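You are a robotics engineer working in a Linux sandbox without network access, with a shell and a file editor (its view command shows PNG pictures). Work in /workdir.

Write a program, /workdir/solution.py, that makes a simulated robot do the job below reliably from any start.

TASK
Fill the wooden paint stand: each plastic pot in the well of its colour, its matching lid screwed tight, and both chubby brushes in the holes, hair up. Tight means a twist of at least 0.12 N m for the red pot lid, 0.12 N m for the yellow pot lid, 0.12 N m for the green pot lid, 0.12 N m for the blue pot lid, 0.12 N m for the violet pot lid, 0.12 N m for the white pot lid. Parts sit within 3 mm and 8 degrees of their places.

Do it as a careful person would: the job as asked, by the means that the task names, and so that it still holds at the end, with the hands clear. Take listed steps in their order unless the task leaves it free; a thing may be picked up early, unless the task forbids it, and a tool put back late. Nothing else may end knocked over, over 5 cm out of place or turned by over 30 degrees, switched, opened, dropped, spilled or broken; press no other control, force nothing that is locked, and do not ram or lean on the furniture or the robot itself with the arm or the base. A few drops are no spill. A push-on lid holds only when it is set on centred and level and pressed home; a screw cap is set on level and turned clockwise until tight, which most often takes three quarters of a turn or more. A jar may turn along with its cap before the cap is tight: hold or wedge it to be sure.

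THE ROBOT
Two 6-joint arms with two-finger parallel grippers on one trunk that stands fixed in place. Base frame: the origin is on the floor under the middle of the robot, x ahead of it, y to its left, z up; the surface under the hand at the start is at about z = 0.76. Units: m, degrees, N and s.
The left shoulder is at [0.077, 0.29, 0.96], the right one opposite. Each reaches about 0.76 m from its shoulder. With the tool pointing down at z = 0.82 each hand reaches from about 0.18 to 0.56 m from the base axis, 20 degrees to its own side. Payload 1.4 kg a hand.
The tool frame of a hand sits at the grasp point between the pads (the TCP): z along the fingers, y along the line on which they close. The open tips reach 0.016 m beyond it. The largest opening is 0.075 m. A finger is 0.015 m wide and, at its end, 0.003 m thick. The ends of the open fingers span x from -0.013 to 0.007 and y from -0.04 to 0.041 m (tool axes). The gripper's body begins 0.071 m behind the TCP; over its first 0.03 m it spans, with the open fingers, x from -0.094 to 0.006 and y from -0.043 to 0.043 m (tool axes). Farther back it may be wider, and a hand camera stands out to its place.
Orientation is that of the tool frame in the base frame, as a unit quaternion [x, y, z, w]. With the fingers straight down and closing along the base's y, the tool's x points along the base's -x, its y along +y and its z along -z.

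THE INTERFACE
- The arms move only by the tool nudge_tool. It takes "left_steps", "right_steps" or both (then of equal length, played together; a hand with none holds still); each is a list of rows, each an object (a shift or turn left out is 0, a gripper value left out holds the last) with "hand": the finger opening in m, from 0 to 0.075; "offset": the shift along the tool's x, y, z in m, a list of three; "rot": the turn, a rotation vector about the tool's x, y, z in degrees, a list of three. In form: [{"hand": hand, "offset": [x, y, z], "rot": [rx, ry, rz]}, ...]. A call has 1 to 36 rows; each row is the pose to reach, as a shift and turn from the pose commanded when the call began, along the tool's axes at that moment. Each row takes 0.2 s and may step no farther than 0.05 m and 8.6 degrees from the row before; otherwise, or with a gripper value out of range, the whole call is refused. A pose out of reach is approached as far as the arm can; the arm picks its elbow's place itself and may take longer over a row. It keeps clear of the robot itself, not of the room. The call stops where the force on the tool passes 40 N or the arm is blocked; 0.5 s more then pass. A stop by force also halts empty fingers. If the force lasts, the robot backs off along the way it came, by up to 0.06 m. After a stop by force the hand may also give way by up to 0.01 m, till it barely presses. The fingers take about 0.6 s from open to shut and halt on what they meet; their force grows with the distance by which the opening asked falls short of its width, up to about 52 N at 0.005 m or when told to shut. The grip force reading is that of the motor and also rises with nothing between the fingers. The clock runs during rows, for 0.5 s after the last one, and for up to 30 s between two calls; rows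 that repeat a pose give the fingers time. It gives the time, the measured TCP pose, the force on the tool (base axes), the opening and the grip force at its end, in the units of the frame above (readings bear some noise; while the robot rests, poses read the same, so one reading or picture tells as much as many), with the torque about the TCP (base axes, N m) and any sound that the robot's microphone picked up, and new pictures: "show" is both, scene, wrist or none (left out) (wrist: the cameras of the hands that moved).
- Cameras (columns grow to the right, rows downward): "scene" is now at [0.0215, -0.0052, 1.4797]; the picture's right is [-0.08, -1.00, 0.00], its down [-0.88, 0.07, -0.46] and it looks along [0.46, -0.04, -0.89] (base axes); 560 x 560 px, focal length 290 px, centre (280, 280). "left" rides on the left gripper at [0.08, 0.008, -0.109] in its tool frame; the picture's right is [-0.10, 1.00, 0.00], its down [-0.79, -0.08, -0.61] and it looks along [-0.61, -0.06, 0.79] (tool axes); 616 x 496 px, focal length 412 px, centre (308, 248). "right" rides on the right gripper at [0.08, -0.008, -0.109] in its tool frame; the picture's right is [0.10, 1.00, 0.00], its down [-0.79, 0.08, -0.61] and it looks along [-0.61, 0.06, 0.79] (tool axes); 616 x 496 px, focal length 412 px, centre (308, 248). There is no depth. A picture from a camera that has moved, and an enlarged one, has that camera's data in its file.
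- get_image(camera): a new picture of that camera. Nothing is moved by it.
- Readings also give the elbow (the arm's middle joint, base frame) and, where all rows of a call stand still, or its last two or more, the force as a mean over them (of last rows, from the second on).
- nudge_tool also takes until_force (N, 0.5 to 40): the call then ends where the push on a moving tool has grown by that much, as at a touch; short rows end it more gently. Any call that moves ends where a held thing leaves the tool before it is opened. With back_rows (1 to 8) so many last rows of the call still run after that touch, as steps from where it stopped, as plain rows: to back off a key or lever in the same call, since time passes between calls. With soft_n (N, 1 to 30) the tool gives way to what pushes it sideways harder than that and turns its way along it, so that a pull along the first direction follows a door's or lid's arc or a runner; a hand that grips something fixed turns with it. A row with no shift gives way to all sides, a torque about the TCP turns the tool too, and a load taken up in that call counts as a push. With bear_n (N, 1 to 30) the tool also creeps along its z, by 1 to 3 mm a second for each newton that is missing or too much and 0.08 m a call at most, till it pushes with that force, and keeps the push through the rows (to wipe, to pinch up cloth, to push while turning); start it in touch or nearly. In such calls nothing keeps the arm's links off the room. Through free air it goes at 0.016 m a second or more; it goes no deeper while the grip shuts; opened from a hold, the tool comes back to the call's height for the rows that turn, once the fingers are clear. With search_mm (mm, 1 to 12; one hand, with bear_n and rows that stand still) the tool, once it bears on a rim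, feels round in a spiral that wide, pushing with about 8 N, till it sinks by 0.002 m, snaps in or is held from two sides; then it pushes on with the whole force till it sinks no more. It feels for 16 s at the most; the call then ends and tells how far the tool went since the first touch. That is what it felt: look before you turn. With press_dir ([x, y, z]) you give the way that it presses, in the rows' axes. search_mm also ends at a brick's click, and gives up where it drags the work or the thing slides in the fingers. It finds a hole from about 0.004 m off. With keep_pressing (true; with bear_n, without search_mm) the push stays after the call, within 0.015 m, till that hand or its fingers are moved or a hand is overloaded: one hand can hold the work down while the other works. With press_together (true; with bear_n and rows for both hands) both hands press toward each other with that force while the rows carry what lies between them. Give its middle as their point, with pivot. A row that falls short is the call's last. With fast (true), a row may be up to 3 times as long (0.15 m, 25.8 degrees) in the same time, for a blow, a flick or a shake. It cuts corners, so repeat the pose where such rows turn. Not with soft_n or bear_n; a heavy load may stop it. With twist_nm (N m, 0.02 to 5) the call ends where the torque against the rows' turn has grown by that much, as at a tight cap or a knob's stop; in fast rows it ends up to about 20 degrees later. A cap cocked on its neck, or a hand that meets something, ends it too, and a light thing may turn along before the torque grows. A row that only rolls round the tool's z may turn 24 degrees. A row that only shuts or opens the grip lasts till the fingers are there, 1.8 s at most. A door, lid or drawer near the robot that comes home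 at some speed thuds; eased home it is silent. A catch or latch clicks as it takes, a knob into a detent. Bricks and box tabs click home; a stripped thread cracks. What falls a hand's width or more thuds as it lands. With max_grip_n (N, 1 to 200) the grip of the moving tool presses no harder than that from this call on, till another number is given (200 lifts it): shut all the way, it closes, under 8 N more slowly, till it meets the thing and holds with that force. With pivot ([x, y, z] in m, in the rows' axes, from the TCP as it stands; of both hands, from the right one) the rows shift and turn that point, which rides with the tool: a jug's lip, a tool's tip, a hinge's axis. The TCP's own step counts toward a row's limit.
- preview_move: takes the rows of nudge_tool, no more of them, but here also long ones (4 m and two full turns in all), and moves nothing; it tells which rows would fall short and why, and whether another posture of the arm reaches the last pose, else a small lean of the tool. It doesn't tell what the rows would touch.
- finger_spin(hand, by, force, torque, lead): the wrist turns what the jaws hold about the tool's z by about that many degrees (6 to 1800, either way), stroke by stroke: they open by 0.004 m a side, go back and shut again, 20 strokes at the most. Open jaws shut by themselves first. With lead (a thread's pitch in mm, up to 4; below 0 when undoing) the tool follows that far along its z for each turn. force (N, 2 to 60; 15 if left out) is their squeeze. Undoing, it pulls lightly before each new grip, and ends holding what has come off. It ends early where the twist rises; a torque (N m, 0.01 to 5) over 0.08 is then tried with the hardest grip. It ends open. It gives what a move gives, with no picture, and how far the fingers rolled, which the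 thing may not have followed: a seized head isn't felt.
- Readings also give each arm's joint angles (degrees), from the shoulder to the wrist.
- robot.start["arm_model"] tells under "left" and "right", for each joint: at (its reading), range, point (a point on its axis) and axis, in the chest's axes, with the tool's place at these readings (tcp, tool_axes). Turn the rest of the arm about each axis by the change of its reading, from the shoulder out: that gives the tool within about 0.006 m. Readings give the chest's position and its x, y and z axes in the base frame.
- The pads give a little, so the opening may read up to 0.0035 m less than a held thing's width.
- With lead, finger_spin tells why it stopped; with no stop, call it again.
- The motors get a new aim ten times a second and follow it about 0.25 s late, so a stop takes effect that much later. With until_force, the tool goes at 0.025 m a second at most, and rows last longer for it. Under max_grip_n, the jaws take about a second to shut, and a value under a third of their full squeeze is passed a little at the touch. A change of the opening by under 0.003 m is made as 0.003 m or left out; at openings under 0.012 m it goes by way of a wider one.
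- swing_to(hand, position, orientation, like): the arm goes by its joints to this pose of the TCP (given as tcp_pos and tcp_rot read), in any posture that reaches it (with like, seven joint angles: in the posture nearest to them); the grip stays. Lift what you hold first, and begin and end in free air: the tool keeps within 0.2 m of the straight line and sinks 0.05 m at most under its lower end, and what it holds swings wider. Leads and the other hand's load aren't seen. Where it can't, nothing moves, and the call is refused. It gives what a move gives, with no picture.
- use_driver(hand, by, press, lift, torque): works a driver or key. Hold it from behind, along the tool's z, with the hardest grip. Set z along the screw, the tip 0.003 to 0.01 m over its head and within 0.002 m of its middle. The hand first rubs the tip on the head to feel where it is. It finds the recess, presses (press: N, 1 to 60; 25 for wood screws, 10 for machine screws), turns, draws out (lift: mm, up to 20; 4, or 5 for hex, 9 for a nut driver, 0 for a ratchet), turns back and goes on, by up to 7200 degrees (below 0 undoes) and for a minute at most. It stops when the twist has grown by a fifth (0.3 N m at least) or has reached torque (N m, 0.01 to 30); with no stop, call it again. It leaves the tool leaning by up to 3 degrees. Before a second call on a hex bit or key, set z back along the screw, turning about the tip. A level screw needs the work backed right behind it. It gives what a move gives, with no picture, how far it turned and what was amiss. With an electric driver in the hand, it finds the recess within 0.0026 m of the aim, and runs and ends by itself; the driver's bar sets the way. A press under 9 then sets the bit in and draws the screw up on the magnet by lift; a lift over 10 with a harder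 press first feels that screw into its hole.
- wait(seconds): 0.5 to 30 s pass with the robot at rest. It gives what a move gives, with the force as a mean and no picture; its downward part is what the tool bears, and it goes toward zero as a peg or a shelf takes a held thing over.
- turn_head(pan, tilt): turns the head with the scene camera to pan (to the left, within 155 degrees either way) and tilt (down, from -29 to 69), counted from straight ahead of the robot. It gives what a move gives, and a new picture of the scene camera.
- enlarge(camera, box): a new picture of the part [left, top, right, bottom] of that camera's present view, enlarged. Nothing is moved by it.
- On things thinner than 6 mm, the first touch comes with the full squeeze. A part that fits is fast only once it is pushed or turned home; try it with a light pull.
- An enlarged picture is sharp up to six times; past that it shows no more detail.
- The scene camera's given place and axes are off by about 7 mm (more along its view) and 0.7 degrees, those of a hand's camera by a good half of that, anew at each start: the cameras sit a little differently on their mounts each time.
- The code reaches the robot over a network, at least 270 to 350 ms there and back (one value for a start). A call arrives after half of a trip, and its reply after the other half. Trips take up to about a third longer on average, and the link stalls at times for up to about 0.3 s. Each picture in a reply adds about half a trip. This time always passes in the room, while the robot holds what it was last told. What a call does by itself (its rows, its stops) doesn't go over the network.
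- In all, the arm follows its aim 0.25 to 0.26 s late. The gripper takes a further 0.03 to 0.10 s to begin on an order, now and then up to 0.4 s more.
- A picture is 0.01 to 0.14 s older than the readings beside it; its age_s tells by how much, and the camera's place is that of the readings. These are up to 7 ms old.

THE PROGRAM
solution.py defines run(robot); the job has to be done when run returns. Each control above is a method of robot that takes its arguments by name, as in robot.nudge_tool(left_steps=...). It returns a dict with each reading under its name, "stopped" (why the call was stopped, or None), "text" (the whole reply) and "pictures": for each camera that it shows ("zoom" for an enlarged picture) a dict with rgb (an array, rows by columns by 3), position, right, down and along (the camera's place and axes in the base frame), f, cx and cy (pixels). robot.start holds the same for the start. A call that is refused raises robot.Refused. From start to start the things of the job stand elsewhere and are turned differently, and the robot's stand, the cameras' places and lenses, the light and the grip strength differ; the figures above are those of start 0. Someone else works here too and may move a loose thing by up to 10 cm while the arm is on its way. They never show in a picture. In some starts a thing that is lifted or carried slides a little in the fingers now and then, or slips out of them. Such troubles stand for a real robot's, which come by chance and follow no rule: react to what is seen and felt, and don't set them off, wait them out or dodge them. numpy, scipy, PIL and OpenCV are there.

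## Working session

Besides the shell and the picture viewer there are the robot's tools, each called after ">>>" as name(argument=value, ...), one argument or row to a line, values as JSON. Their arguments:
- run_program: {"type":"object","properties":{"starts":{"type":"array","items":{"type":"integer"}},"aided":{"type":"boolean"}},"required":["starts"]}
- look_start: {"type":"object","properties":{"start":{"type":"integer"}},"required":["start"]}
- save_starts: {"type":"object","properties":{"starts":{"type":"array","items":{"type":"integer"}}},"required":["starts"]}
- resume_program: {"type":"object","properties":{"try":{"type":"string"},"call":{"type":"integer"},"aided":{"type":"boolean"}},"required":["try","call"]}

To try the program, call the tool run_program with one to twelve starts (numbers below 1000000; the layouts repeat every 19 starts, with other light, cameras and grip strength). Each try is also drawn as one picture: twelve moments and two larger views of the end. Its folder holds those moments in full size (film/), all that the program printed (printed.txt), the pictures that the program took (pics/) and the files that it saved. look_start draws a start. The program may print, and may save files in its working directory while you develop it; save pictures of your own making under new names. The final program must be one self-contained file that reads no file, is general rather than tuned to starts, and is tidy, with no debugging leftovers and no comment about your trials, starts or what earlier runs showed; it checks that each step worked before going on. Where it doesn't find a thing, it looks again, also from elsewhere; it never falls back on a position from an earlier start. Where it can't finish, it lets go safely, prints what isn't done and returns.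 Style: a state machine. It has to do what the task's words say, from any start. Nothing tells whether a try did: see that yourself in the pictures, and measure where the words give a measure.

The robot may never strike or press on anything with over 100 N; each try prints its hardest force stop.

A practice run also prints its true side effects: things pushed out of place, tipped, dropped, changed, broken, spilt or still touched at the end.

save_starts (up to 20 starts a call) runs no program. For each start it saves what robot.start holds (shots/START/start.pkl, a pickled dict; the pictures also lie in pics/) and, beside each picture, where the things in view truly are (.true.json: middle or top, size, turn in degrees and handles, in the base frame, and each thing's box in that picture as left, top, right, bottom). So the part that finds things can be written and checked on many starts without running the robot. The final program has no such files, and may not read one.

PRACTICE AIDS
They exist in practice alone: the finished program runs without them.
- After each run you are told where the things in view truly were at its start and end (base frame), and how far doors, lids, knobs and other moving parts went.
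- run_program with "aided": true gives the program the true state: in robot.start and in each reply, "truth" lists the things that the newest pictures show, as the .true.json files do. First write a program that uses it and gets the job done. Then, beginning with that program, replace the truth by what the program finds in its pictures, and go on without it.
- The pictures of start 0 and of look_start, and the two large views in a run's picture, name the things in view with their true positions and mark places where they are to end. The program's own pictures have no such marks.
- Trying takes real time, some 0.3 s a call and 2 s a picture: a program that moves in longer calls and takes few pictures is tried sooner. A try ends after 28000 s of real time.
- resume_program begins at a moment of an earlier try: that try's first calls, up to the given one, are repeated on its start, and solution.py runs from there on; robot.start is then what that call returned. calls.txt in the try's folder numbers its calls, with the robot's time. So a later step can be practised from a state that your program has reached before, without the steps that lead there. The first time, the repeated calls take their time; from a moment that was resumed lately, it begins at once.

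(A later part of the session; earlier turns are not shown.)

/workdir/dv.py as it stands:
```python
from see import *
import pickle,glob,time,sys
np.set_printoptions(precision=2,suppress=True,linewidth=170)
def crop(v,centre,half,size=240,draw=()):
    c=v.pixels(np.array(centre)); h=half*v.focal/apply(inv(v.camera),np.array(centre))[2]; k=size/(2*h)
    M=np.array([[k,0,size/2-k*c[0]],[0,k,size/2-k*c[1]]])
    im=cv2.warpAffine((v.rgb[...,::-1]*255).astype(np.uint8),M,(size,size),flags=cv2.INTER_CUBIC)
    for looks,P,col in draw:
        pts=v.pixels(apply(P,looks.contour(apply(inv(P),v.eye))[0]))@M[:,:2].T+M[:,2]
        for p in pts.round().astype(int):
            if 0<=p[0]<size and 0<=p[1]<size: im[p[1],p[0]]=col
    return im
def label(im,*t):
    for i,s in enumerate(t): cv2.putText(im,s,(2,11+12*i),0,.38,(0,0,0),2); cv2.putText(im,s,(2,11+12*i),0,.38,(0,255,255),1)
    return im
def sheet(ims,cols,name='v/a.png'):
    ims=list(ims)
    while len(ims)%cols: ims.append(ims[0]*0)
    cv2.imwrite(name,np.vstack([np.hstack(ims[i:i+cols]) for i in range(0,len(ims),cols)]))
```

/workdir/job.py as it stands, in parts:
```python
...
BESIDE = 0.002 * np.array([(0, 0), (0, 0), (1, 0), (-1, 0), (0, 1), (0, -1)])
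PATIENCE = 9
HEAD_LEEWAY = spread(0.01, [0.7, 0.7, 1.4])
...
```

```bash
cd /workdir && sed -i 's/^PATIENCE = 9/PATIENCE = 12/' job.py && sed -n 20,75p runs/060_start170/log.txt | cut -c1-220; cat rv.py; cat dbg.py | head -150
```

```text
  #100 rest red pot 1  [384.3 -45.4 779.8] m0.87 err [-0.9  0.5  0.8] tilt 0/0
  #110 INSERT right red lid True h -1.7 [ 0.8  0.2 -1.7] tilt 0.4 grip [ 0.5 -0.  11.6] lean -2/-0.2 w 35.6 lands 6 beside [0. 0.]
#112 screw_lid red t=252 real=242
  #157 HANGS True 0.99
  #159 held right red jar 1  moved [ 1.2 -0.   0.4] 0.8 deg m0.86 err [-0.3 -0.3 -1.9] tilt 1/1
#159 tighten_lid red t=358 real=294
  #166 held right red jar 1  moved [-1.8  1.8 -2.2] 1.3 deg m0.80 err [-3.5 -0.9  0.5] tilt 89/89
trouble: the left arm finds no free way
#166 recover red t=380 real=311
#166 survey red t=380 real=311
  lost []
#173 stage_pot red t=402 real=331
  #177 held right red jar 1  moved [-0.   0.   0.1] 0.1 deg m0.85 err [ 0.7  0.5 -2.5] tilt 0/0
  #183 down right [384.2 -45.  779. ]
#183 screw_lid red t=427 real=344
  #215 HANGS True 0.97
  #217 held right red jar 1  moved [ 0.7 -0.   1.4] 0.5 deg m0.86 err [-1.1  0.3 -1.7] tilt 3/3
#217 tighten_lid red t=498 real=380
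  #224 held right red jar 1  moved [-2.   2.  -1.7] 1.4 deg m0.79 err [-3.7 -0.2  0.3] tilt 90/90
  #227 held right red jar 2  moved [ 0.  -0.9 -1.8] 0.6 deg m0.77 err [-0.4 -0.4  1. ] tilt 90/90
  LEANT 2 margins 5.1 -> 6.5
  #234 take left red jar grip [-0.6  0.  15.7] lean -178/-0.0 w 34.7
  #234 met at [-120.5   31.1  938.5] axis [-0. -1. -0.]
  twists True 9 0 4 7 11 12 13 15 22 40
  #250 held right red jar 1  moved [-0.2  0.1  0.2] 0.4 deg m0.75 err [-0.6  0.9  0.5] tilt 90/90
#250 seat_jar red t=565 real=424
  #254 held right red jar 1  moved [-0.1 -0.1  0.2] 0.3 deg m0.82 err [-1.5  0.4 -2.3] tilt 0/1
  #260 down right [384.1  -5.  779. ]
  #268 rest red jar 1  [377.7  -3.1 781.6] m0.96 err [-6.5  1.8  2.6] tilt 21/0
  #271 rest red jar 2  [377.9  -6.7 777.6] m0.73 err [-6.2 -1.8 -1.4] tilt 18/0
  #271 take left red jar False
  #277 rest red jar 1  [384.1  -8.6 780.2] m0.97 err [-0.1 -3.8  1.2] tilt 19/0
  #280 rest red jar 2  [384.7  -4.  777.1] m0.67 err [ 0.5  0.9 -1.9] tilt 0/0
  #280 take left red jar False
  #286 rest red jar 1  [380.5  -4.2 779. ] m0.95 err [-3.7  0.6  0. ] tilt 11/0
  #289 rest red jar 2  [378.2  -6.3 776.2] m0.73 err [-6.  -1.4 -2.8] tilt 15/0
  #289 take left red jar False
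  #294 rest red jar 1  [385.4  -4.7 775.3] m0.69 err [ 1.2  0.2 -3.7] tilt 0/0
  #297 rest red jar 2  [383.9  -6.3 777.8] m0.72 err [-0.3 -1.4 -1.2] tilt 0/0
  #297 take left red jar False
  #302 rest red jar 1  [378.   -6.  782.5] m0.95 err [-6.2 -1.1  3.5] tilt 20/0
  #305 rest red jar 2  [378.   -6.4 778.1] m0.73 err [-6.2 -1.6 -0.9] tilt 18/0
  #305 take left red jar False
  #309 rest red jar 1  [382.7  -5.2 776.1] m0.88 err [-1.5 -0.3 -2.9] tilt 0/0
  #312 rest red jar 2  [383.3  -5.2 778.5] m0.70 err [-0.9 -0.3 -0.5] tilt 0/0
  #312 take left red jar False
trouble: no grip on the red jar suits its place
#312 recover red t=723 real=502
#312 survey red t=723 real=502
  lost []
#317 seat_jar red t=732 real=510
  #322 rest red jar 1  [384.2  -4.  777.6] m0.77 err [ 0.   0.9 -1.4] tilt 0/0
  #325 rest red jar 2  [384.8  -4.6 777.8] m0.73 err [ 0.7  0.3 -1.2] tilt 0/0
  #332 take left red jar grip [ 8.6 -0.  22.1] lean -30/-0.0 w 35.6
  #335 held left red jar 1  moved [-0.8  0.1 -0.6] 3.2 deg m0.81 err [-0.4 -0.7 -0.4] tilt 4/1
  #338 held left red jar 1  moved [-0.  0.  0.] 0.2 deg m0.73 err [ 0.4  0.7 -0.7] tilt 0/3
# rv.py RUN n n n ... : show logged views with the last fit drawn
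from dv import *
def load(run,want=lambda n:True):
    V={}
    for n,(cam,f,c,op,im,fits) in pickle.load(open(f'runs/{run}'+'/views.pkl','rb')).items():
        if not want(n): continue
        v=View(dict(rgb=cv2.imdecode(im,1)[...,::-1],f=f,cx=c[0]+.5,cy=c[1]+.5),cam); v.open=(cv2.imdecode(op,0)>0).astype(np.float32); v.fits=fits; V[n]=v
    for c in pickle.load(open(f'runs/{run}'+'/cases.pkl','rb')):
        for n in c[1]:
            if c[5][0] is not None and n in V: V[n].fits.append((c[3][:2],c[5][0],c[5][1]))
    return V
def show(v,fits=None,w=420,text=''):
    im=(v.rgb[...,::-1]*255).astype(np.uint8).copy(); k=w/im.shape[1]; im=cv2.resize(im,None,fx=k,fy=k,interpolation=cv2.INTER_AREA)
    op=cv2.resize(v.open,im.shape[1::-1]); im[(op>0.05)&(op<.95)]=(0,255,0)
    for of,P,s in (v.fits[-1:] if fits is None else fits):
        looks=StandLooks() if of=='stand' else looks_of(Thing(*of,None))
        for p in ((v.pixels(apply(P,looks.contour(apply(inv(P),v.eye))[0]))+.5)*k-.5).round().astype(int):
            if 0<=p[0]<im.shape[1] and 0<=p[1]<im.shape[0]: im[p[1]:p[1]+2,p[0]:p[0]+2]=(0,255,255)
        text+=' %.2f'%s
    out=np.zeros((int(w*496/616)+1,w,3),np.uint8) if v.rgb.shape[0]!=v.rgb.shape[1] else np.zeros((w,w,3),np.uint8); out[:im.shape[0]]=im[:out.shape[0]]
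    return label(out,text)
if __name__=='__main__':
    rs=[tuple(map(int,(a+'-'+a).split('-')[:2])) for a in sys.argv[2:]]
    V=load(sys.argv[1],lambda n:any(lo<=n<=hi for lo,hi in rs)); ns=[]
    for a in sys.argv[2:]:
        lo,hi=map(int,(a+'-'+a).split('-')[:2]); ns+=[n for n in V if lo<=n<=hi]
    w=420 if len(ns)<=9 else 320
    ims=[show(V[n],w=w,text=str(n)) for n in ns]; h=max(i.shape[0] for i in ims)
    sheet([np.pad(i,((0,h-i.shape[0]),(0,0),(0,0))) for i in ims],min(len(ims),3 if len(ns)<=9 else 4))
from job import *
# ---- development harness (never part of the final program)
import pickle,time,os,glob,traceback
np.set_printoptions(precision=1,suppress=True,linewidth=170)
RESUME=PRE=None; FORCE=24
import builtins
LOG=[]
def print(*a):
    LOG.append(' '.join(str(x) for x in a)); open('log.txt','a').write(LOG[-1]+'\n')
class Proxy:
    def __init__(s,robot,n=0): s.r=robot; s.n=n; s.start=robot.start; s.Refused=robot.Refused; s.truth={}; s.note(robot.start)
    def note(s,r):
        for t in r.get('truth',[]) or []:
            s.truth[t['name']+(str(t['centre']) if 'chubby' in t['name'] else '')]=dict(t,n=s.n)
    def __getattr__(s,k):
        f=getattr(s.r,k)
        def call(**kw):
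            s.n+=1; r=f(**kw); s.note(r); s.last=r
            odd=[l for l in r['text'].split('\n') if l.strip() and not l.startswith(('time:','left_','right_','chest','head pan','left joints allow','right joints allow'))]
            odd=[l for l in odd if not l.startswith('stops so far')]
            if odd and k not in('enlarge','get_image','turn_head'): print('  #%d SAYS'%s.n,k,' | '.join(odd)[:400])
            return r
        return call
def truth_of(P,th,kind=None):
    kind=kind or th.kind; name={'pot':'%s paint pot','jar':'%s paint pot','lid':'%s pot lid','brush':'%s paintbrush'}[kind]%th.colour
    c=[t for k,t in P.truth.items() if t['name']==name and t['n']>=P.n-1]
    return min(c,key=lambda t:norm(np.array(t['centre'])-th.pose[:3,3])) if c else None
def cmp(J,th):
    t=truth_of(J.robot,th)
    return 'm%.2f '%JOB[1]+('' if t is None else 'err %s tilt %.0f/%d'%((th.pose[:3,3]-t['centre']-J.off)*1e3,angle(th.pose[:3,2],Z),t['tilt']))
def wrap(name,after):
    f=getattr(Job,name)
    def g(J,*a,**k):
        r=f(J,*a,**k); after(J,r,*a); return r
    g.__name__=name; setattr(Job,name,g)
def gd(arm):
    g=arm.grip; return 'grip %s lean %.0f/%.1f w %.1f'%(g[:3,3]*1e3,np.degrees(np.arctan2(g[0,2],-g[2,2])),np.degrees(g[1,2]),arm.opening*1e3)
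wrap('find_resting',lambda J,r,views,th:print('  #%d rest'%J.robot.n,th,len(views),'' if r else 'WEAK',th.pose[:3,3]*1e3,cmp(J,th)))
wrap('pot_hangs_on',lambda J,r,arm:print('  #%d HANGS'%J.robot.n,r,'%.2f'%max(LASTFIT[-9:])))
LASTFIT=[0]
wrap('find_held',lambda J,r,views,h,l:print('  #%d held'%J.robot.n,h.side,h.load,len(views),'' if r else 'WEAK','moved',(inv(h.tool)@h.load.pose-h.grip)[:3,3]*1e3,'%.1f deg'%angle(h.load.pose[:3,2],h.load_pose[:3,2]),cmp(J,h.load)))
wrap('take',lambda J,r,arm,th,*a:print('  #%d take'%J.robot.n,arm.side,th,r and gd(arm)))
wrap('anchor',lambda J,r,v:print('  #%d anchor FAILED'%J.robot.n) if r is None else print('  #%d anchor'%J.robot.n,(apply(r,J.table.stand[:3,3])-J.table.stand[:3,3])*1e3,np.degrees(untwist(r)[3:])))
wrap('insert',lambda J,r,arm,goal,d,n:print('  #%d INSERT'%J.robot.n,arm.side,arm.load,r,'h %.1f'%((GRIPZ[0]-goal[2,3])*1e3),(arm.load_pose-goal)[:3,3]*1e3,'tilt %.1f'%angle(arm.load_pose[:3,2],Z),gd(arm),'lands',PECKS.pop('n',0),'beside',n*1e3))
PECKS=Counter()

wrap('set_down',lambda J,r,arm,goal:print('  #%d down'%J.robot.n,arm.side,goal[:3,3]*1e3))
_view=Camera.view
def view(c,*a,**k):
    v=_view(c,*a,**k); v.n=c.robot.n
    VIEWS[v.n]=(v.camera.copy(),v.focal,v.centre,cv2.imencode('.png',(v.open*255).astype(np.uint8))[1],cv2.imencode('.jpg',(v.rgb[...,::-1]*255).round().clip(0,255).astype(np.uint8),[1,97,cv2.IMWRITE_JPEG_SAMPLING_FACTOR,cv2.IMWRITE_JPEG_SAMPLING_FACTOR_444])[1],[])
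    return v
Camera.view=view
_fit=fit
def fit(views,looks,guess,*a,**k):
    r=_fit(views,looks,guess,*a,**k); LASTFIT.append(r[1])
    for v in views:
        if hasattr(v,'n'): VIEWS[v.n][5].append((getattr(looks,'of','stand'),r[0],r[1]))
    return r
CASES=[]
def log_case(name):
    f=globals()[name]
    def g(views,thing,*a):
        r=f(views,thing,*a); t=thing.pose is not None and truth_of(JOB[0].robot,thing)
        CASES.append((name,[v.n for v in views],[v.camera for v in views],(thing.kind,thing.colour,thing.pose),a,r,t and (np.array(t['centre'])+JOB[0].off,t['tilt']))); JOB[1]=r[1]; return r
    globals()[name]=g
JOB=[None,0]; log_case('find_again'); log_case('find_near')
_looks_of=looks_of
def looks_of(th):
    l=_looks_of(th); l.of=(th.kind,th.colour); return l
VIEWS={}
def snapshot(J,state):
    r=J.robot
    def pid(o):
        return 'robot' if o is r else None
    with open('state_%04d_%s.pkl'%(r.n,state.__name__),'wb') as f:
        arms=[{k:v for k,v in vars(a).items() if k not in('robot','model','load','readings','other')}|{'errors':a.model.errors,'mount':a.model.nominal_mount,'load':J.table.things().index(a.load) if a.load and a.load in J.table.things() else None} for a in J.arms]
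        T=J.table; th=T.things() if T else []
        pickle.dump(dict(state=state.__name__,n=r.n,arms=arms,off=J.off,readings={k:v for k,v in J.arms[0].readings.items() if k not in('pictures','truth')},
          firsts={k:c.first for k,c in J.cameras.items()},gains={k:c.gains for k,c in J.cameras.items()},widths=J.widths,head=J.head,task=J.task if not isinstance(J.task,Thing) else th.index(J.task),
          table=T and dict(bench=T.bench,stand=T.stand,things=[(t.kind,t.colour,t.pose) for t in th]),
          cal=[a.side for a in J.calibrated],done=[th.index(t) for t in J.done],covered=J.covered,tight=J.tight),f)
def restore(robot,file):
    D=pickle.load(open(file,'rb')); P=Proxy(robot,D['n']); P.start=dict(D['readings'],pictures=D['firsts'])
    J=Job(P); T=J.table=Table(D['table']['bench']); T.stand=D['table']['stand']; th=[Thing(*t) for t in D['table']['things']]
    T.paints={c:[t for t in th if t.colour==c] for c in WELLS}; T.brushes=[t for t in th if t.kind=='brush']
    for a,d in zip(J.arms,D['arms']):
        a.model.errors,a.model.nominal_mount=d.pop('errors'),d.pop('mount'); l=d.pop('load'); vars(a).update(d); a.load=None if l is None else th[l]
    J.off,J.head,J.covered,J.tight=D['off'],D['head'],D['covered'],D['tight']; J.task=th[D['task']] if isinstance(D['task'],int) else D['task']
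    [T.note(b,b.pose) for b in T.brushes if not any(a.load is b for a in J.arms)]
    J.widths=D.get('widths',{'pot':[.0345],'lid':[.0356]})
    for k,g in D.get('gains',{}).items(): J.cameras[k].gains=g
    J.calibrated={a for a in J.arms if a.side in D['cal']}; J.done={th[i]:.6 if th[i].kind=='jar' else .45 for i in D['done']}
    return J,getattr(J,D['state'])
def run(robot):
    if RESUME: J,state=restore(robot,glob.glob(RESUME)[0])
    else: J=Job(Proxy(robot)); J.off=np.zeros(3); state=J.set_up
    JOB[0]=J
    JOB[0]=J; t0=time.time(); names=('set_up survey calibrate choose stage_pot set_lid screw_lid tighten_lid seat_jar plant_brush recover put_aside seek inspect_jar inspect_brush').split()
    for name in names:
        if not hasattr(Job,name): continue
        def make(f,name):
            def g(J):
                if name!='choose': snapshot(J,g); print('#%d %s %s t=%.0f real=%.0f'%(J.robot.n,name,J.task or '',J.arms[0].readings['time'],time.time()-t0))
                r=f(J)
                if name=='set_up':
                    t=J.robot.truth.get('paint stand'); s=J.table.stand[:3,3]
                    J.off=s-np.r_[t['centre'][:2] if t else (round((s[0]-.365)/.05)*.05+.365,round(s[1]/.05)*.05),.788]; print('  stand',s*1e3,'off',J.off*1e3)
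                if name=='survey': print('  lost',[str(t) for t in J.table.things() if t.pose is None])
                if STOP and STOP(J,name): return None
                return r
            g.__name__=name; return g
        setattr(Job,name,make(getattr(Job,name),name))
    try: J.run(getattr(J,(PRE and PRE(J) or state).__name__))
    except Exception: print(traceback.format_exc())
    finally:
        pickle.dump(VIEWS,open('views.pkl','wb')); pickle.dump(CASES,open('cases.pkl','wb'))
        print('glides',len(GL),np.percentile(GL or [0],[50,90,99,100])*1e3); print('END #%d t=%.0f real=%.0f done %d troubles %d'%(J.robot.n,J.arms[0].readings['time'],time.time()-t0,len(J.done),sum(J.troubles.values())))
        builtins.print('\n'.join([l[:110] if 'Traceback' not in l else l[-500:] for l in LOG if l.startswith(('only','trouble','Traceback','END'))][-6:]))
STOP=None

_find_home=find_home
def find_home(views,th,home):
    p,m=_find_home(views,th,home); print('  INSPECT',th,'%.2f'%m,(p-home)[:3,3]*1e3,'tilt %.1f'%angle(p[:3,2],Z)); return p,m
_wring=Job.wring
def wring(J,arm,helper):
    tw=[]; helper.check_grip=lambda th:(tw.append(helper.torque),Arm.check_grip(helper,th))[1]
    try: r=_wring(J,arm,helper)
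    finally: del helper.check_grip
    print('  twists',r,len(tw),' '.join('%d'%(100*abs(t-tw[0])) for t in tw[-14:])); return r
Job.wring=wring
# fault injection: DROPS = {kind: probability per travel}, at most MAXDROPS in a run
DROPS={}; MAXDROPS=[3]; EARLY=True; DICE=[]
_travel=Arm.travel
def travel(arm,path):
    J=JOB[0]
    if not DICE: DICE.append(np.random.default_rng(int(abs(J.robot.start['left_tcp_pos'][0])*1e4+abs(J.robot.start['right_tcp_pos'][1])*1e7)))
    low=arm.load and Thing(arm.load.kind,None,arm.load_pose).bottom()<.84 and not arm.other.load
    if path is not None and arm.load and MAXDROPS[0]>0 and (low or not EARLY) and DICE[0].random()<DROPS.get(arm.load.kind,0):
        MAXDROPS[0]-=1; k=DICE[0].integers(1,4 if EARLY else len(path)+1); arm.go(path[:k])
        print('  #%d DROP'%J.robot.n,arm.load,'at',arm.load_pose[:3,3]*1e3,'axis',arm.load_pose[:3,2])
        arm.set_opening(arm.opening+.012); arm.settle(); arm.set_opening(0); arm.command=arm.read
        J.troubles[J.task]+=0; raise Trouble('injected drop')
    return _travel(arm,path)
Arm.travel=travel
def brush_first(J,k=0):
    J.task=J.table.brushes[k]; J.survey(); return J.plant_brush

_release=Arm.release
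def release(arm):
```

```bash
cd /workdir && sed -n 1,270p see.py
```

```text
from hand import *

# ---------------------------------------------------------------- pictures

HUES = {'red': (358, 13, 24), 'green': (136, 30, 46), 'blue': (223, 10, 17), 'violet': (265, 15, 25)}
WOOD = np.array([0.725, 0.61, 0.433])


class View:
    """A picture with its camera's true pose."""

    def __init__(self, picture, camera, in_front=(), gains=1):
        self.rgb = picture['rgb'] * np.float32(gains / 255)
        self.camera, self.focal = camera, picture['f']
        self.centre = np.array([picture['cx'], picture['cy']]) - 0.5
        self.hsv = cv2.split(cv2.cvtColor(cv2.GaussianBlur(self.rgb, (0, 0), 0.8), cv2.COLOR_RGB2HSV))
        self.maps = {}
        self.open = np.zeros(self.rgb.shape[:2], np.float32)
        self.open[2:-2, 2:-2] = 1
        self.hide(in_front)

    def hide(self, parts):
        for corners in parts:
            cv2.fillConvexPoly(self.open, cv2.convexHull(self.pixels(corners).round().astype(np.int32)), 0)

    def behind(self, things):
        """A copy without what some things hide."""
        view = copy(self)
        view.open = self.open.copy()
        view.hide(apply(thing.pose, thing.outline() * 1.12) for thing in things)
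        return view

    def of(self, thing, others):
        """A copy without what is hidden by those of the others that are nearer than a thing."""
        return self.behind(other for other in others if norm((other.pose - self.camera)[:2, 3]) < norm((thing.pose - self.camera)[:2, 3]))

    @property
    def eye(self):
        return self.camera[:3, 3]

    def pixels(self, points):
        p = apply(inv(self.camera), points)
        return p[..., :2] / np.maximum(p[..., 2:], 0.005) * self.focal + self.centre

    def rays(self, pixels):
        flat = (pixels - self.centre) / self.focal
        return np.concatenate([flat, np.ones_like(flat[..., :1])], -1) @ self.camera[:3, :3].T

    def scale(self, point):
        """Pixels to a metre at a point."""
        return self.focal / max(apply(inv(self.camera), point)[2], 0.02)

    def at_height(self, points, height):
        """The points, moved along their lines of sight to a height."""
        return self.eye + (points - self.eye) * ((height - self.eye[2]) / (points[..., 2] - self.eye[2]))[..., None]

    def sample(self, image, pixels):
        pixels = pixels.astype(np.float32)
        return cv2.remap(image, pixels[..., 0], pixels[..., 1], cv2.INTER_LINEAR)

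    def like(self, paint):
        """For each pixel, 0 to 1: how much it looks like a paint, or like two joined by |, mostly the first."""
        if paint not in self.maps:
            hue, saturation, value = self.hsv

            def near(middle, inner, outer):
                return ramp(np.abs((hue - middle + 180) % 360 - 180), outer, inner)

            if '|' in paint:
                mostly, partly = paint.split('|')
                found = np.maximum(self.like(mostly), 0.8 * self.like(partly))
            elif paint == 'white':
                found = ramp(saturation - 0.15 * near(196, 14, 24), 0.32, 0.17) * ramp(value, 0.18, 0.3)
            elif paint == 'metal':
                found = ramp(saturation, 0.34, 0.22) * ramp(value, 0.1, 0.18)
            elif paint == 'yellow':
                found = near(51, 11, 17) * ramp(saturation, 0.55, 0.68) * ramp(value, 0.15, 0.25)
            elif paint == 'wood':
                found = near(35, 12, 20) * ramp(saturation, 0.18, 0.26) * ramp(saturation, 0.72, 0.62) * ramp(value, 0.1, 0.2)
            elif paint == 'table':
                found = near(196, 8, 14) * ramp(saturation, 0.5, 0.7)
            else:
                found = near(*HUES[paint]) * ramp(saturation, 0.25, 0.42) * ramp(value, 0.04, 0.09)
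            self.maps[paint] = found.astype(np.float32)
        return self.maps[paint]


class Camera:
    def __init__(self, robot, name):
        self.robot, self.name, self.first = robot, name, robot.start['pictures'][name]
        self.gains = np.ones(3)

    def balance(self, view, stand):
        """Takes out the colour cast that a view shows on the stand's wood, unless that is no wood at all."""
        pixels = view.pixels(apply(stand, np.vstack([circle(0.03) + [*well, 0] for well in WELLS.values()])))
        gains = self.gains * WOOD / (np.median(view.sample(view.rgb, pixels[None])[0], 0) + 1e-3)
        if gains.max() < min(1.6 * gains.min(), 2):
            self.gains = gains

    def shows(self, place, in_front, points):
        """For each point, 0 to 1: whether a picture from a pose would show it."""
        view = View(self.first, place, in_front)
        return view.sample(view.open, view.pixels(points).reshape(-1, points.shape[-2], 2)).reshape(points.shape[:-1])

    def view(self, place, around=None, in_front=()):
        """A new picture from this true pose, enlarged around some points if any are given."""
        if around is None:
            return View(self.robot.get_image(camera=self.name)['pictures'][self.name], place, in_front, self.gains)
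        pixels, size = View(self.first, place).pixels(around), np.array(self.first['rgb'].shape[1::-1])
        half = np.clip(np.ptp(pixels, axis=0) / size, 0.15, 1).max() * size / 2
        middle = np.clip((pixels.min(0) + pixels.max(0)) / 2, half, size - half)
        frame = np.r_[middle - half, middle + half].round().astype(int).tolist()
        return View(self.robot.enlarge(camera=self.name, box=frame)['pictures']['zoom'], place, in_front, self.gains)


def contrast(a, b, clear=0.06):
    """0 to 1: how clearly two colours differ."""
    step = norm(a - b) / (norm(a + b) / 2 + 0.2)
    return step**2 / (step**2 + clear**2)


# ---------------------------------------------------------------- what things look like


class StandLooks:
    """The top of the stand: coloured rings and dark holes in wood. Face 0 is the background."""

    SPAN = 0.3
    MIDDLES = np.array([(*place, 0) for place in (*WELLS.values(), *HOLES)])
    RADII = np.array([0.025] * len(WELLS) + [0.00675] * len(HOLES))
    FACES = np.r_[2 + np.arange(len(WELLS)), 0, 0]
    paints = [None, 'wood', *WELLS]

    def faces_met(self, eye, rays):
        met = eye - rays * eye[2] / rays[..., 2:]
        gaps = norm(met[..., None, :] - self.MIDDLES) - self.RADII
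        return np.where(gaps.min(-1) < 0, self.FACES[gaps.argmin(-1)], (np.abs(met[..., :2]) < STAND_HALF).all(-1))

    def contour(self, eye):
        rims = [circle(radius) + middle for radius, middle in zip(self.RADII, self.MIDDLES)]
        corners = np.array([[1, 1, 0], [-1, 1, 0], [-1, -1, 0], [1, -1, 0]]) * np.r_[STAND_HALF, 0]
        sides = np.roll(corners, 1, 0) - corners
        edges = corners + np.linspace(0.04, 0.96, 24)[:, None, None] * sides
        return np.vstack([*rims, *edges]), np.vstack([np.cross(Z, circle(1))] * len(rims) + [unit(sides)] * len(edges))


class RoundLooks:
    """Stacked cylinders as (low, high, radius in mm, paint), each with a side and an end face. Face 0 is the background."""

    SPAN = 0.018

    def __init__(self, parts):
        self.low, self.high, self.radius = np.array([part[:3] for part in parts]).T / 1000
        self.paints = [None, *(part[3] for part in parts for _ in range(2))]

    def cast(self, eye, rays):
        """How far along each ray the thing is met, and the face there."""
        o, d = eye[..., None, :], rays[..., None, :]
        a, b = (d[..., :2] ** 2).sum(-1) + 1e-15, (o[..., :2] * d[..., :2]).sum(-1)
        square = b * b - a * ((o[..., :2] ** 2).sum(-1) - self.radius**2)
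        root = np.sqrt(np.maximum(square, 0))
        to_low, to_high = ((z - o[..., 2]) / (d[..., 2] + 1e-15) for z in (self.low, self.high))
        side, end = (-b - root) / a, np.minimum(to_low, to_high)
        met = np.maximum(side, end)
        met = np.where((square > 0) & (met < np.minimum((root - b) / a, np.maximum(to_low, to_high))), met, np.inf)
        part, met = met.argmin(-1), met.min(-1)
        at_end = np.take_along_axis(end > side, part[..., None], -1)[..., 0]
        return met, np.where(np.isfinite(met), 1 + 2 * part + at_end, 0)

    def faces_met(self, eye, rays):
        return self.cast(eye, rays)[1]

    def contour(self, eye):
        """Points and directions of the rims and flanks that can be seen."""
        points, directions = [], []
        for low, high, radius in zip(self.low, self.high, self.radius):
            for z in sorted({round(low, 4), round(high, 4)}):
                points.append(circle(radius, z, int(radius / 0.0003)))
                directions.append(unit(np.cross(Z, points[-1])))
            for sign in (1, -1):
                a = np.arctan2(eye[1], eye[0]) + sign * np.arccos(radius / max(radius, norm(eye[:2])))
                points.append(radius * np.array([np.cos(a), np.sin(a), 0]) + np.arange(low + 0.0008, high, 0.0015)[:, None] * Z)
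                directions.append(0 * points[-1] + Z)
        points, directions = np.vstack(points), np.vstack(directions)
        seen = self.cast(eye, points - eye)[0] > 1 - 0.0006 / norm(eye)
        return points[seen], directions[seen]


def looks_of(thing):
    colour = thing.colour
    label = [] if colour == 'white' else [(-14.3, 4.6, 17.91, f'{colour}|white')]
    body = [(-19, -17.3, 16.4, 'white'), (-17.3, 6.8, 17.9, 'white'), *label]
    return RoundLooks({
        'pot': body + [(6.8, 17.3, 15.9, 'white'), (17.29, 17.31, 14.3, colour)],
        'jar': body + [(6.8, 9.2, 15.9, 'white'), (9.2, 20.7, 18.15, colour)],
        'lid': [(-6, 5.6, 18.1, colour)],
        'brush': [(-78, -76.5, 5, 'wood'), (-76.5, 28, 5.9, 'wood'), (28, 53.5, 5.5, 'metal'), (53.5, 68, 5.2, 'wood')],
    }[thing.kind])


# ---------------------------------------------------------------- fitting looks to pictures


def spread(shifts, degrees):
    return np.r_[np.broadcast_to(shifts, 3), np.radians(np.broadcast_to(degrees, 3))]


def find_edges(view, looks, place, reach, grain):
    """Contour points, the edges found across them, their normals, merits and weights; the reach counts in grains."""
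    eye = apply(inv(place), view.eye)
    points, directions = looks.contour(eye)
    pixels = view.pixels(apply(place, points))
    normals = unit(view.pixels(apply(place, points + 1e-4 * directions)) - pixels)[:, ::-1] * [1, -1]

    def across(image, offsets):
        return view.sample(image, pixels[:, None] + grain * normals[:, None] * offsets[..., None])

    before, after = (looks.faces_met(eye, view.rays(pixels + k * grain * normals) @ place[:3, :3]) for k in (-1.5, 1.5))
    keep = (before != after) & (across(view.open, np.array([-4, 0, 4])).min(1) > 0.9)
    points, pixels, normals, before, after = (a[keep] for a in (points, pixels, normals, before, after))
    if not keep.any():
        return points, pixels, normals, np.zeros(0), np.zeros(0)
    steps, each = np.arange(-reach - 2, reach + 2.5), np.arange(len(points))
    likes = np.array([across(view.like(paint or looks.paints[1]), steps) for paint in looks.paints])
    first, second = likes[before, each], likes[after, each]
    first, second = (np.where(face[:, None] > 0, 0.2 + 0.8 * own, 1 - 0.6 * other)
                     for face, own, other in ((before, first, second), (after, second, first)))
    colours = across(view.rgb, steps)
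    merit = first[:, :-4] * second[:, 4:] * contrast(colours[:, 3:-1], colours[:, 1:-3])
    weight = np.array([0.3 if looks.paints[a] == looks.paints[b] else 1 for a, b in zip(before, after)])
    best = (merit * (1 - 0.4 * (steps[2:-2] / (reach + 1)) ** 2)).argmax(1)
    offset, fine = steps[2:-2][best], np.arange(-2, 2.1, 0.5)
    for _ in range(2):
        slope = (np.diff(across(view.rgb, offset[:, None] + fine), axis=1) ** 2).sum(2) + 1e-9
        offset = offset + slope @ (fine[1:] - 0.25) / slope.sum(1)
    return points, pixels + grain * normals * offset[:, None], normals, merit[each, best], weight


def fit(views, looks, guess, leeway, axes=np.eye(3), reach=0.003):
    """Moves a pose onto the edges in some views, with a leeway along and about the given axes.

    Each view may show the thing a little larger or smaller, and those after the first also a little shifted.
    Gives the pose, the share of the contour that lies on edges and the number of points that do.
    """
    centre, frame = guess[:3, 3], pose(axes, guess[:3, 3])
    scales = [view.scale(centre) for view in views]
    grains = [max(1, 0.00022 * scale) for scale in scales]
    sights = [along(centre - view.eye, centre)[:3, :3] for view in views]
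    for i, view in enumerate(views):
        leeway = np.r_[leeway, [0.001 if i else 1e-6] * 2, norm(centre - view.eye) * (0.6 / scales[i] + 0.00005) / looks.SPAN]
    x, nudges = np.zeros(len(leeway)), 1e-6 * np.eye(len(leeway) + 1, len(leeway), -1)

    def placed(x):
        return frame @ twist(x) @ inv(frame) @ guess

    def shown(x, i):
        return shift(x[..., 6 + 3 * i:9 + 3 * i] @ sights[i].T) @ placed(x)

    for steps in np.geomspace(np.clip(reach * scales[0] / grains[0], 3, 18), 2, 5).round():
        found = [find_edges(view, looks, shown(x, i), steps, grains[i]) for i, view in enumerate(views)]
        merits, shares = (np.concatenate([edges[k] for edges in found]) for k in (3, 4))
        for _ in range(3):
            misses = np.hstack([((views[i].pixels(apply(shown(x + nudges, i), points)) - edges) * normals).sum(-1) / grains[i]
                                for i, (points, edges, normals, *_) in enumerate(found)])
            slopes = (misses[1:] - misses[0]) * 1e6
            weights = shares * merits / (1 + (misses[0] / (steps / 3)) ** 2) / (steps / 2) ** 2
            x = x - np.linalg.solve(slopes * weights @ slopes.T + np.diag(leeway**-2.0), slopes @ (weights * misses[0]) + x / leeway**2)
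    support = shares * ramp(merits, 0.05, 0.3) * ramp(np.abs(misses[0]), 2.2, 0.8)
    owner = np.concatenate([np.full(len(edges[0]), i) for i, edges in enumerate(found)])
    return placed(x), np.mean([support[owner == i].sum() / max(shares[owner == i].sum(), 24) for i in range(len(views))]), support.sum()
```

```bash
cd /workdir && sed -n 270,513p see.py
```

```text
    return placed(x), np.mean([support[owner == i].sum() / max(shares[owner == i].sum(), 24) for i in range(len(views))]), support.sum()


def match_round(view, looks, centre, axes, span):
    """For each axis: the best pose within a span across the line of sight, and how well its paints agree."""
    cell, half = 0.0016, 20
    count = int(span / cell)
    steps = np.arange(-half - count, half + count + 1) * cell
    grid = apply(along(centre - view.eye, centre), np.stack(np.meshgrid(steps, steps, [0]), -1)[:, :, 0])
    middle, inner = slice(count, len(steps) - count), slice(half, len(steps) - half)
    places = along(axes, centre)
    met = looks.faces_met(apply(inv(places), view.eye)[:, None, None], (grid[middle, middle] - view.eye) @ places[:, None, :3, :3])
    pixels = view.pixels(grid)
    seen = view.sample(view.open, pixels)

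    def total(regions, image):
        windows = sliding_window_view(image, met.shape[1:]).reshape(-1, met[0].size)
        return regions.reshape(len(axes), -1).astype(np.float32) @ windows.T

    paints = sorted(set(looks.paints[1:]))
    likes = [view.sample(view.like(paint), pixels) * seen for paint in paints]
    regions = [np.array([own == paint for own in looks.paints])[met] for paint in paints]
    areas = np.array([total(region, seen) for region in regions]) + 1e-3
    shares = np.array([total(region, like) for region, like in zip(regions, likes)]) / areas
    around = maximum_filter(met > 0, (1, 5, 5)) & (met == 0)
    spill = total(around, np.max([like * (0.4 if paint == 'white' and len(paints) > 1 else 1)
                                  for paint, like in zip(paints, likes) if '|' not in paint], 0)) / (total(around, seen) + 1e-3)
    shown = areas.sum(0) / (met > 0).sum((1, 2))[:, None]
    colours = view.sample(view.rgb, pixels)
    steps = np.maximum(*(contrast(np.roll(colours, 1, k), np.roll(colours, -1, k), 0.1) for k in (0, 1)))
    border = maximum_filter(met > 0, (1, 3, 3)) & maximum_filter(met == 0, (1, 3, 3))
    edges = total(border, steps * seen) / (total(border, seen) + 1e-3)
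    painted = (shares * areas**0.7).sum(0) / (areas**0.7).sum(0) - 0.4 * spill
    merits = painted * (0.3 + 0.7 * ramp(edges, 0.1, 0.8)) * ramp(shown, 0.2, 0.6)
    return along(axes, grid[inner, inner].reshape(-1, 3)[merits.argmax(1)]), merits.max(1)


def match_brush(view, places):
    """For each pose: how well a wooden handle with a metal ferrule stands out there."""
    spine = apply(places, np.r_[-0.075, np.linspace(-0.072, 0.024, 13), np.linspace(0.032, 0.05, 4)][:, None] * Z)
    side = unit(np.cross(places[:, None, :3, 2], spine - view.eye))
    side[:, 0] = places[:, :3, 2]

    def at(image, offset):
        return view.sample(image, view.pixels(spine + offset * side))

    flanks = [contrast(at(view.rgb, 0.003 * sign), at(view.rgb, 0.008 * sign)) for sign in (1, -1)]
    flanks[0][:, 0] = 1
    seen = at(view.open, 0)
    handle, ferrule = (((at(view.like(paint), 0) * np.minimum(*flanks) - 0.3) * seen)[:, part].sum(1) / np.maximum(seen[:, part].sum(1), least)
                       for paint, part, least in (('wood', slice(14), 5), ('metal', slice(14, 18), 2)))
    return np.sqrt(np.maximum((handle + 0.3) * (ferrule + 0.3), 0))


def agreement(view, thing, places):
    """For each pose: how well the thing's paints agree with a view."""
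    if thing.kind == 'brush':
        return match_brush(view, places)
    return np.hstack([match_round(view, looks_of(thing), place[:3, 3], place[None, :3, 2], 0.002)[1] for place in places])


def close_fit(views, thing, guess, leeway, **options):
    """A thing's pose close to a guess, and its merit by edges and paints."""
    place, support, _ = fit(views, looks_of(thing), guess, leeway, **options)
    return place, (support + np.mean([agreement(view, thing, place[None]) for view in views])) / 2


def best_fit(views, thing, places, merits, odds, leeway, axes=np.eye(3), count=4):
    """Fits the most promising of some poses; gives the best pose and its merit.

    A pose ranks higher the more of the pictures it explains and the better its odds are.
    """
    radius, low, high = SIZES[thing.kind]

    def rank(places, merits, views):
        slants = np.radians([angle(places[..., :3, 2], view.eye - places[..., :3, 3]) for view in views])
        return (merits + odds(places) - 0.2) * (np.pi * radius * np.abs(np.cos(slants)) + 2 * (high - low) * np.sin(slants)).mean(0) ** 0.5

    found, ranks = [], rank(places, merits, views[:1])
    while len(found) < count and ranks.max() > 0:
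        guess = places[ranks.argmax()]
        ranks[(angle(places[:, :3, 2], guess[:3, 2]) < 12) & (norm(places[:, :3, 3] - guess[:3, 3]) < 0.005)] = 0
        if len(views) > 1:
            depths = np.linspace(-0.015, 0.015, 11)
            deeper = shift(depths[:, None] * unit(guess[:3, 3] - views[0].eye)) @ guess
            guess = deeper[(agreement(views[1], thing, deeper) - 5 * np.abs(depths)).argmax()]
        found.append(close_fit(views, thing, guess, leeway, axes=axes))
    return max(found, key=lambda entry: rank(*entry, views), default=(None, 0))


# ---------------------------------------------------------------- finding things


def spot_stand(view, near, span, yaws):
    """The stand's rough pose, by its rings, within a span of a pose."""
    cell = 0.003
    steps = np.arange(-span - 0.12, span + 0.12, cell)
    grid = np.stack(np.meshgrid(steps, steps, [0], indexing='ij'), -1)[:, :, 0]
    pixels = view.pixels(apply(near, grid))
    radii = norm(np.stack(np.mgrid[-11:12, -11:12], -1)) * cell
    ring, around = ((np.abs(radii - r) < 0.0035).astype(np.float32) for r in (0.0215, 0.03))
    rings = [cv2.filter2D(view.sample(view.like(colour), pixels), -1, ring / ring.sum() - around / around.sum()) for colour in WELLS]
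    votes = np.array([sum(np.roll(found, -np.round(middle[:2] / cell).astype(int), (0, 1))
                          for found, middle in zip(rings, apply(spin(float(yaw)), StandLooks.MIDDLES))) for yaw in yaws])
    k, i, j = np.unravel_index(votes.argmax(), votes.shape)
    return near @ shift(grid[i, j]) @ spin(float(yaws[k]))


def find_stand(view, near, span, leeway):
    """The stand's pose as a view shows it: close to a pose or else within a span of it; None if it is not seen."""
    for wide in (False, True):
        place = spot_stand(view, near, span, range(-24, 25, 4)) if wide else near
        for reach in (0.004, 0.002):
            place, support, count = fit([view], StandLooks(), place, leeway, reach=reach)
        if support > 0.52 and count > 20:
            return place


def seeds(view, thing, low, high):
    """Where the thing may be in a level rectangle: the middles of patches of its colour, or of its ferrule."""
    paint, width, count = ('metal', 0.012, 20) if thing.kind == 'brush' else (thing.colour, 0.03, 5)
    cell = 0.002
    grid = np.stack(np.meshgrid(np.arange(low[0], high[0], cell), np.arange(low[1], high[1], cell), [0.785]), -1)[:, :, 0]
    pixels = view.pixels(grid)
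    found = view.sample(view.like(paint) * view.open, pixels)
    strength = np.subtract(*(cv2.GaussianBlur(found, (0, 0), k * width / cell) for k in (0.3, 0.9)))
    peaks = (strength == maximum_filter(strength, int(1.2 * width / cell))) & (strength > 0.08)
    return grid[peaks][np.argsort(-strength[peaks])[:count]]


def resting(view, thing, places, floor):
    """Poses, moved along the line of sight till the thing rests on a floor."""
    depth = places[..., 2, 3] - apply(places, thing.outline())[..., 2].min(-1)
    return pose(places[..., :3, :3], view.at_height(places[..., :3, 3], floor + depth))


def askew(places):
    """Degrees from standing or lying."""
    return np.abs((angle(places[..., :3, 2], Z) + 45) % 90 - 45)


def find_on(views, thing, points, floor, known=None):
    """The pose and merit of a thing that rests on a floor near some points of the first view, or as it is known to."""
    view = views[0]
    if thing.kind == 'brush':
        nudges = shift(np.array([(0, y, z - FERRULE) for y in (-0.002, 0, 0.002) for z in (-0.004, 0, 0.004)]))
        lying = spin(np.arange(0, 360, 2.0)[:, None]) @ spin(90.0, Y) @ nudges
        places = (shift(view.at_height(np.array(points), floor + thing.radius))[:, None, None] @ lying).reshape(-1, 4, 4)
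        merits, turns = match_brush(view, places), [1.5, 1.5, 10]
    else:
        axes = directions([0, 14, 27], 14) if thing.kind == 'lid' else directions([0, 20, 90, 160, 180], 15)
        places, merits = match_round(view, looks_of(thing), view.at_height(points[0], floor + SIZES[thing.kind][2]), axes, 0.02)
        places, turns = resting(view, thing, places, floor), 9

    def odds(places):
        doubt = 0.05 * ramp(askew(places), 5, 12) + 0.1 * (places[..., 2, 2] < -0.5)
        if known is not None:
            moved = (places - known)[..., :3, 3]
            doubt = doubt + 0.05 * ramp(angle(places[..., :3, 2], known[:3, 2]), 10, 40) + 0.05 * ramp(norm(moved), 0.004, 0.016)
            if thing.kind == 'brush' and len(views) > 1:
                doubt = doubt + 0.2 * ramp(np.abs(moved @ known[:3, 2]), 0.006, 0.012)
        return -doubt

    if known is not None:
        places, merits = np.r_[[known], places], np.r_[2, merits]
    return best_fit(views, thing, places, merits, odds, spread([0.005, 0.005, 0.002 * len(views) ** 2], turns), count=5)


def seat(view, thing, place, floor):
    """A pose from a single view, made to rest on a floor, and upright if it nearly is."""
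    flat = angle(place[:3, 2], Z) < 7
    place = resting(view, thing, along(Z, place[:3, 3]) if flat else place, floor)
    return fit([view], looks_of(thing), place, spread([0.02, 0.02, 0.0015], 0.1 if flat else [2, 2, 5]), reach=0.0015)[0]


def find_at(view, thing, seed, floor_under, known=None):
    """The pose and merit of a thing that rests near a point of a view from above."""
    place, merit = find_on([view], thing, [seed], floor_under(view, thing, shift(seed)), known)
    if place is None:
        return None, 0
    floor = floor_under(view, thing, place)
    return seat(view, thing, place, floor), merit * ramp(abs(Thing(thing.kind, None, place).bottom() - floor), 0.03, 0.012)


def find_standing(view, thing):
    """The exact pose of a thing that stands on the table; several starts keep a label's stripes from passing for its rims."""
    place = resting(view, thing, shift(thing.pose[:3, 3]), TABLE)
    guesses = shift(np.linspace(-0.006, 0.006, 9)[:, None] * unit((place[:3, 3] - view.eye) * [1, 1, 0])) @ place
    fits = [fit([view], looks_of(thing), guess, spread([0.02, 0.02, 0.0015], 0.1), reach=0.001) for guess in guesses]
    return max(fits, key=lambda entry: entry[1])[0]


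def right_way_up(view, place):
    """A lid's pose, turned over unless the face in view is plain where it is the top and ringed where it is the hollow."""
    side = np.sign(apply(inv(place), view.eye)[2])
    rings = np.array([view.pixels(apply(place, circle(radius, 0.0058 * side))) for radius in np.linspace(0.009, 0.017, 16)])
    light, seen = view.sample(view.hsv[2], rings), view.sample(view.open, rings).min(0)
    hollow = np.median(seen * np.ptp(light, axis=0) / (light.mean(0) + 0.01)) > 0.28
    return place if hollow == (side < 0) else place @ pose(DOWN)


def find_again(views, thing):
    """The pose and merit of a thing that should rest about where it was; a brush may lie on its rests or off them."""
    if thing.kind != 'brush':
        return find_on(views, thing, [thing.mark], thing.bottom(), thing.pose)
    points = [thing.mark, *seeds(views[0], thing, thing.mark - 0.035, thing.mark + 0.035)[:4]]
    floors = [floor for floor in (ON_RESTS - thing.radius, (BOARD + TABLE) / 2) if abs(floor - thing.bottom()) > 0.007]
    found = [find_on(views, thing, points, floor, thing.pose) for floor in (thing.bottom(), *floors)]
    return max(found, key=lambda entry: entry[1] + 0.1 * (entry is found[0]))


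def find_near(views, thing, guess, leeway, hand, fan=93):
    """The pose and merit of a thing that is held close to a pose; it may have turned between the pads of a hand by a fan of degrees."""
    axes, pads = hand[:3, :3], hand @ shift(0.01 * Z)
    gripped = apply(inv(guess), pads[:3, 3]) * Z

    def turned(degrees):
        return pads @ spin(degrees, Y) @ inv(pads) @ guess

    def odds(places):
        change = angle(places[..., :3, 2], guess[:3, 2])
        return -0.12 * ramp(change, 0, 24) - 0.05 * ramp(change, 24, 70) - 4 * norm(apply(places, gripped) - apply(guess, gripped))

    if thing.kind == 'brush':
        slides = np.array([a * axes[:, 1] + b * np.cross(axes[:, 1], guess[:3, 2]) + c * guess[:3, 2] for a, b, c in product(
            np.linspace(-1, 1, 5) * leeway[1], np.linspace(-0.005, 0.005, 5), np.linspace(-0.016, 0.016, 9))])
        places = (shift(slides)[:, None] @ turned(np.arange(-60, 61, 1.5))).reshape(-1, 4, 4)
        merits = np.mean([match_brush(view, places) for view in views], 0)
    else:
        thirds = turned(np.linspace(-fan, fan, 63).reshape(3, -1))
        matches = [match_round(views[0], looks_of(thing), third[:, :3, 3].mean(0), third[:, :3, 2], 0.01) for third in thirds]
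        places, merits = map(np.concatenate, zip(*matches))
    return best_fit(views, thing, np.r_[[guess], places], np.r_[2, merits], odds, leeway, axes)


def find_home(views, thing, home):
    """The pose and merit of a thing that should stand in its place in the stand, where it can only lean."""
    foot = home @ shift((SIZES[thing.kind][1] + 0.01) * Z)
    if thing.kind == 'brush':
        for view in views:
            view.hide([apply(foot, np.r_[circle(0.008, -0.012), circle(0.008, HOLE_DEPTH - 0.01)])])
    places = shift(foot[:3, 3]) @ along(directions([0, 2, 4], 2), np.zeros(3)) @ inv(foot) @ home
    best = places[sum(agreement(view, thing, places) for view in views).argmax()]
    return max((close_fit(views, thing, guess, spread([0.003, 0.003, 0.001], 3), reach=0.002) for guess in (home, best)), key=lambda entry: entry[1])
```

```bash
cd /workdir && python3 rv.py 060_start170 268-271 277-280 294-297 309-312 && ls v/a.png
```

```text
v/a.png
```

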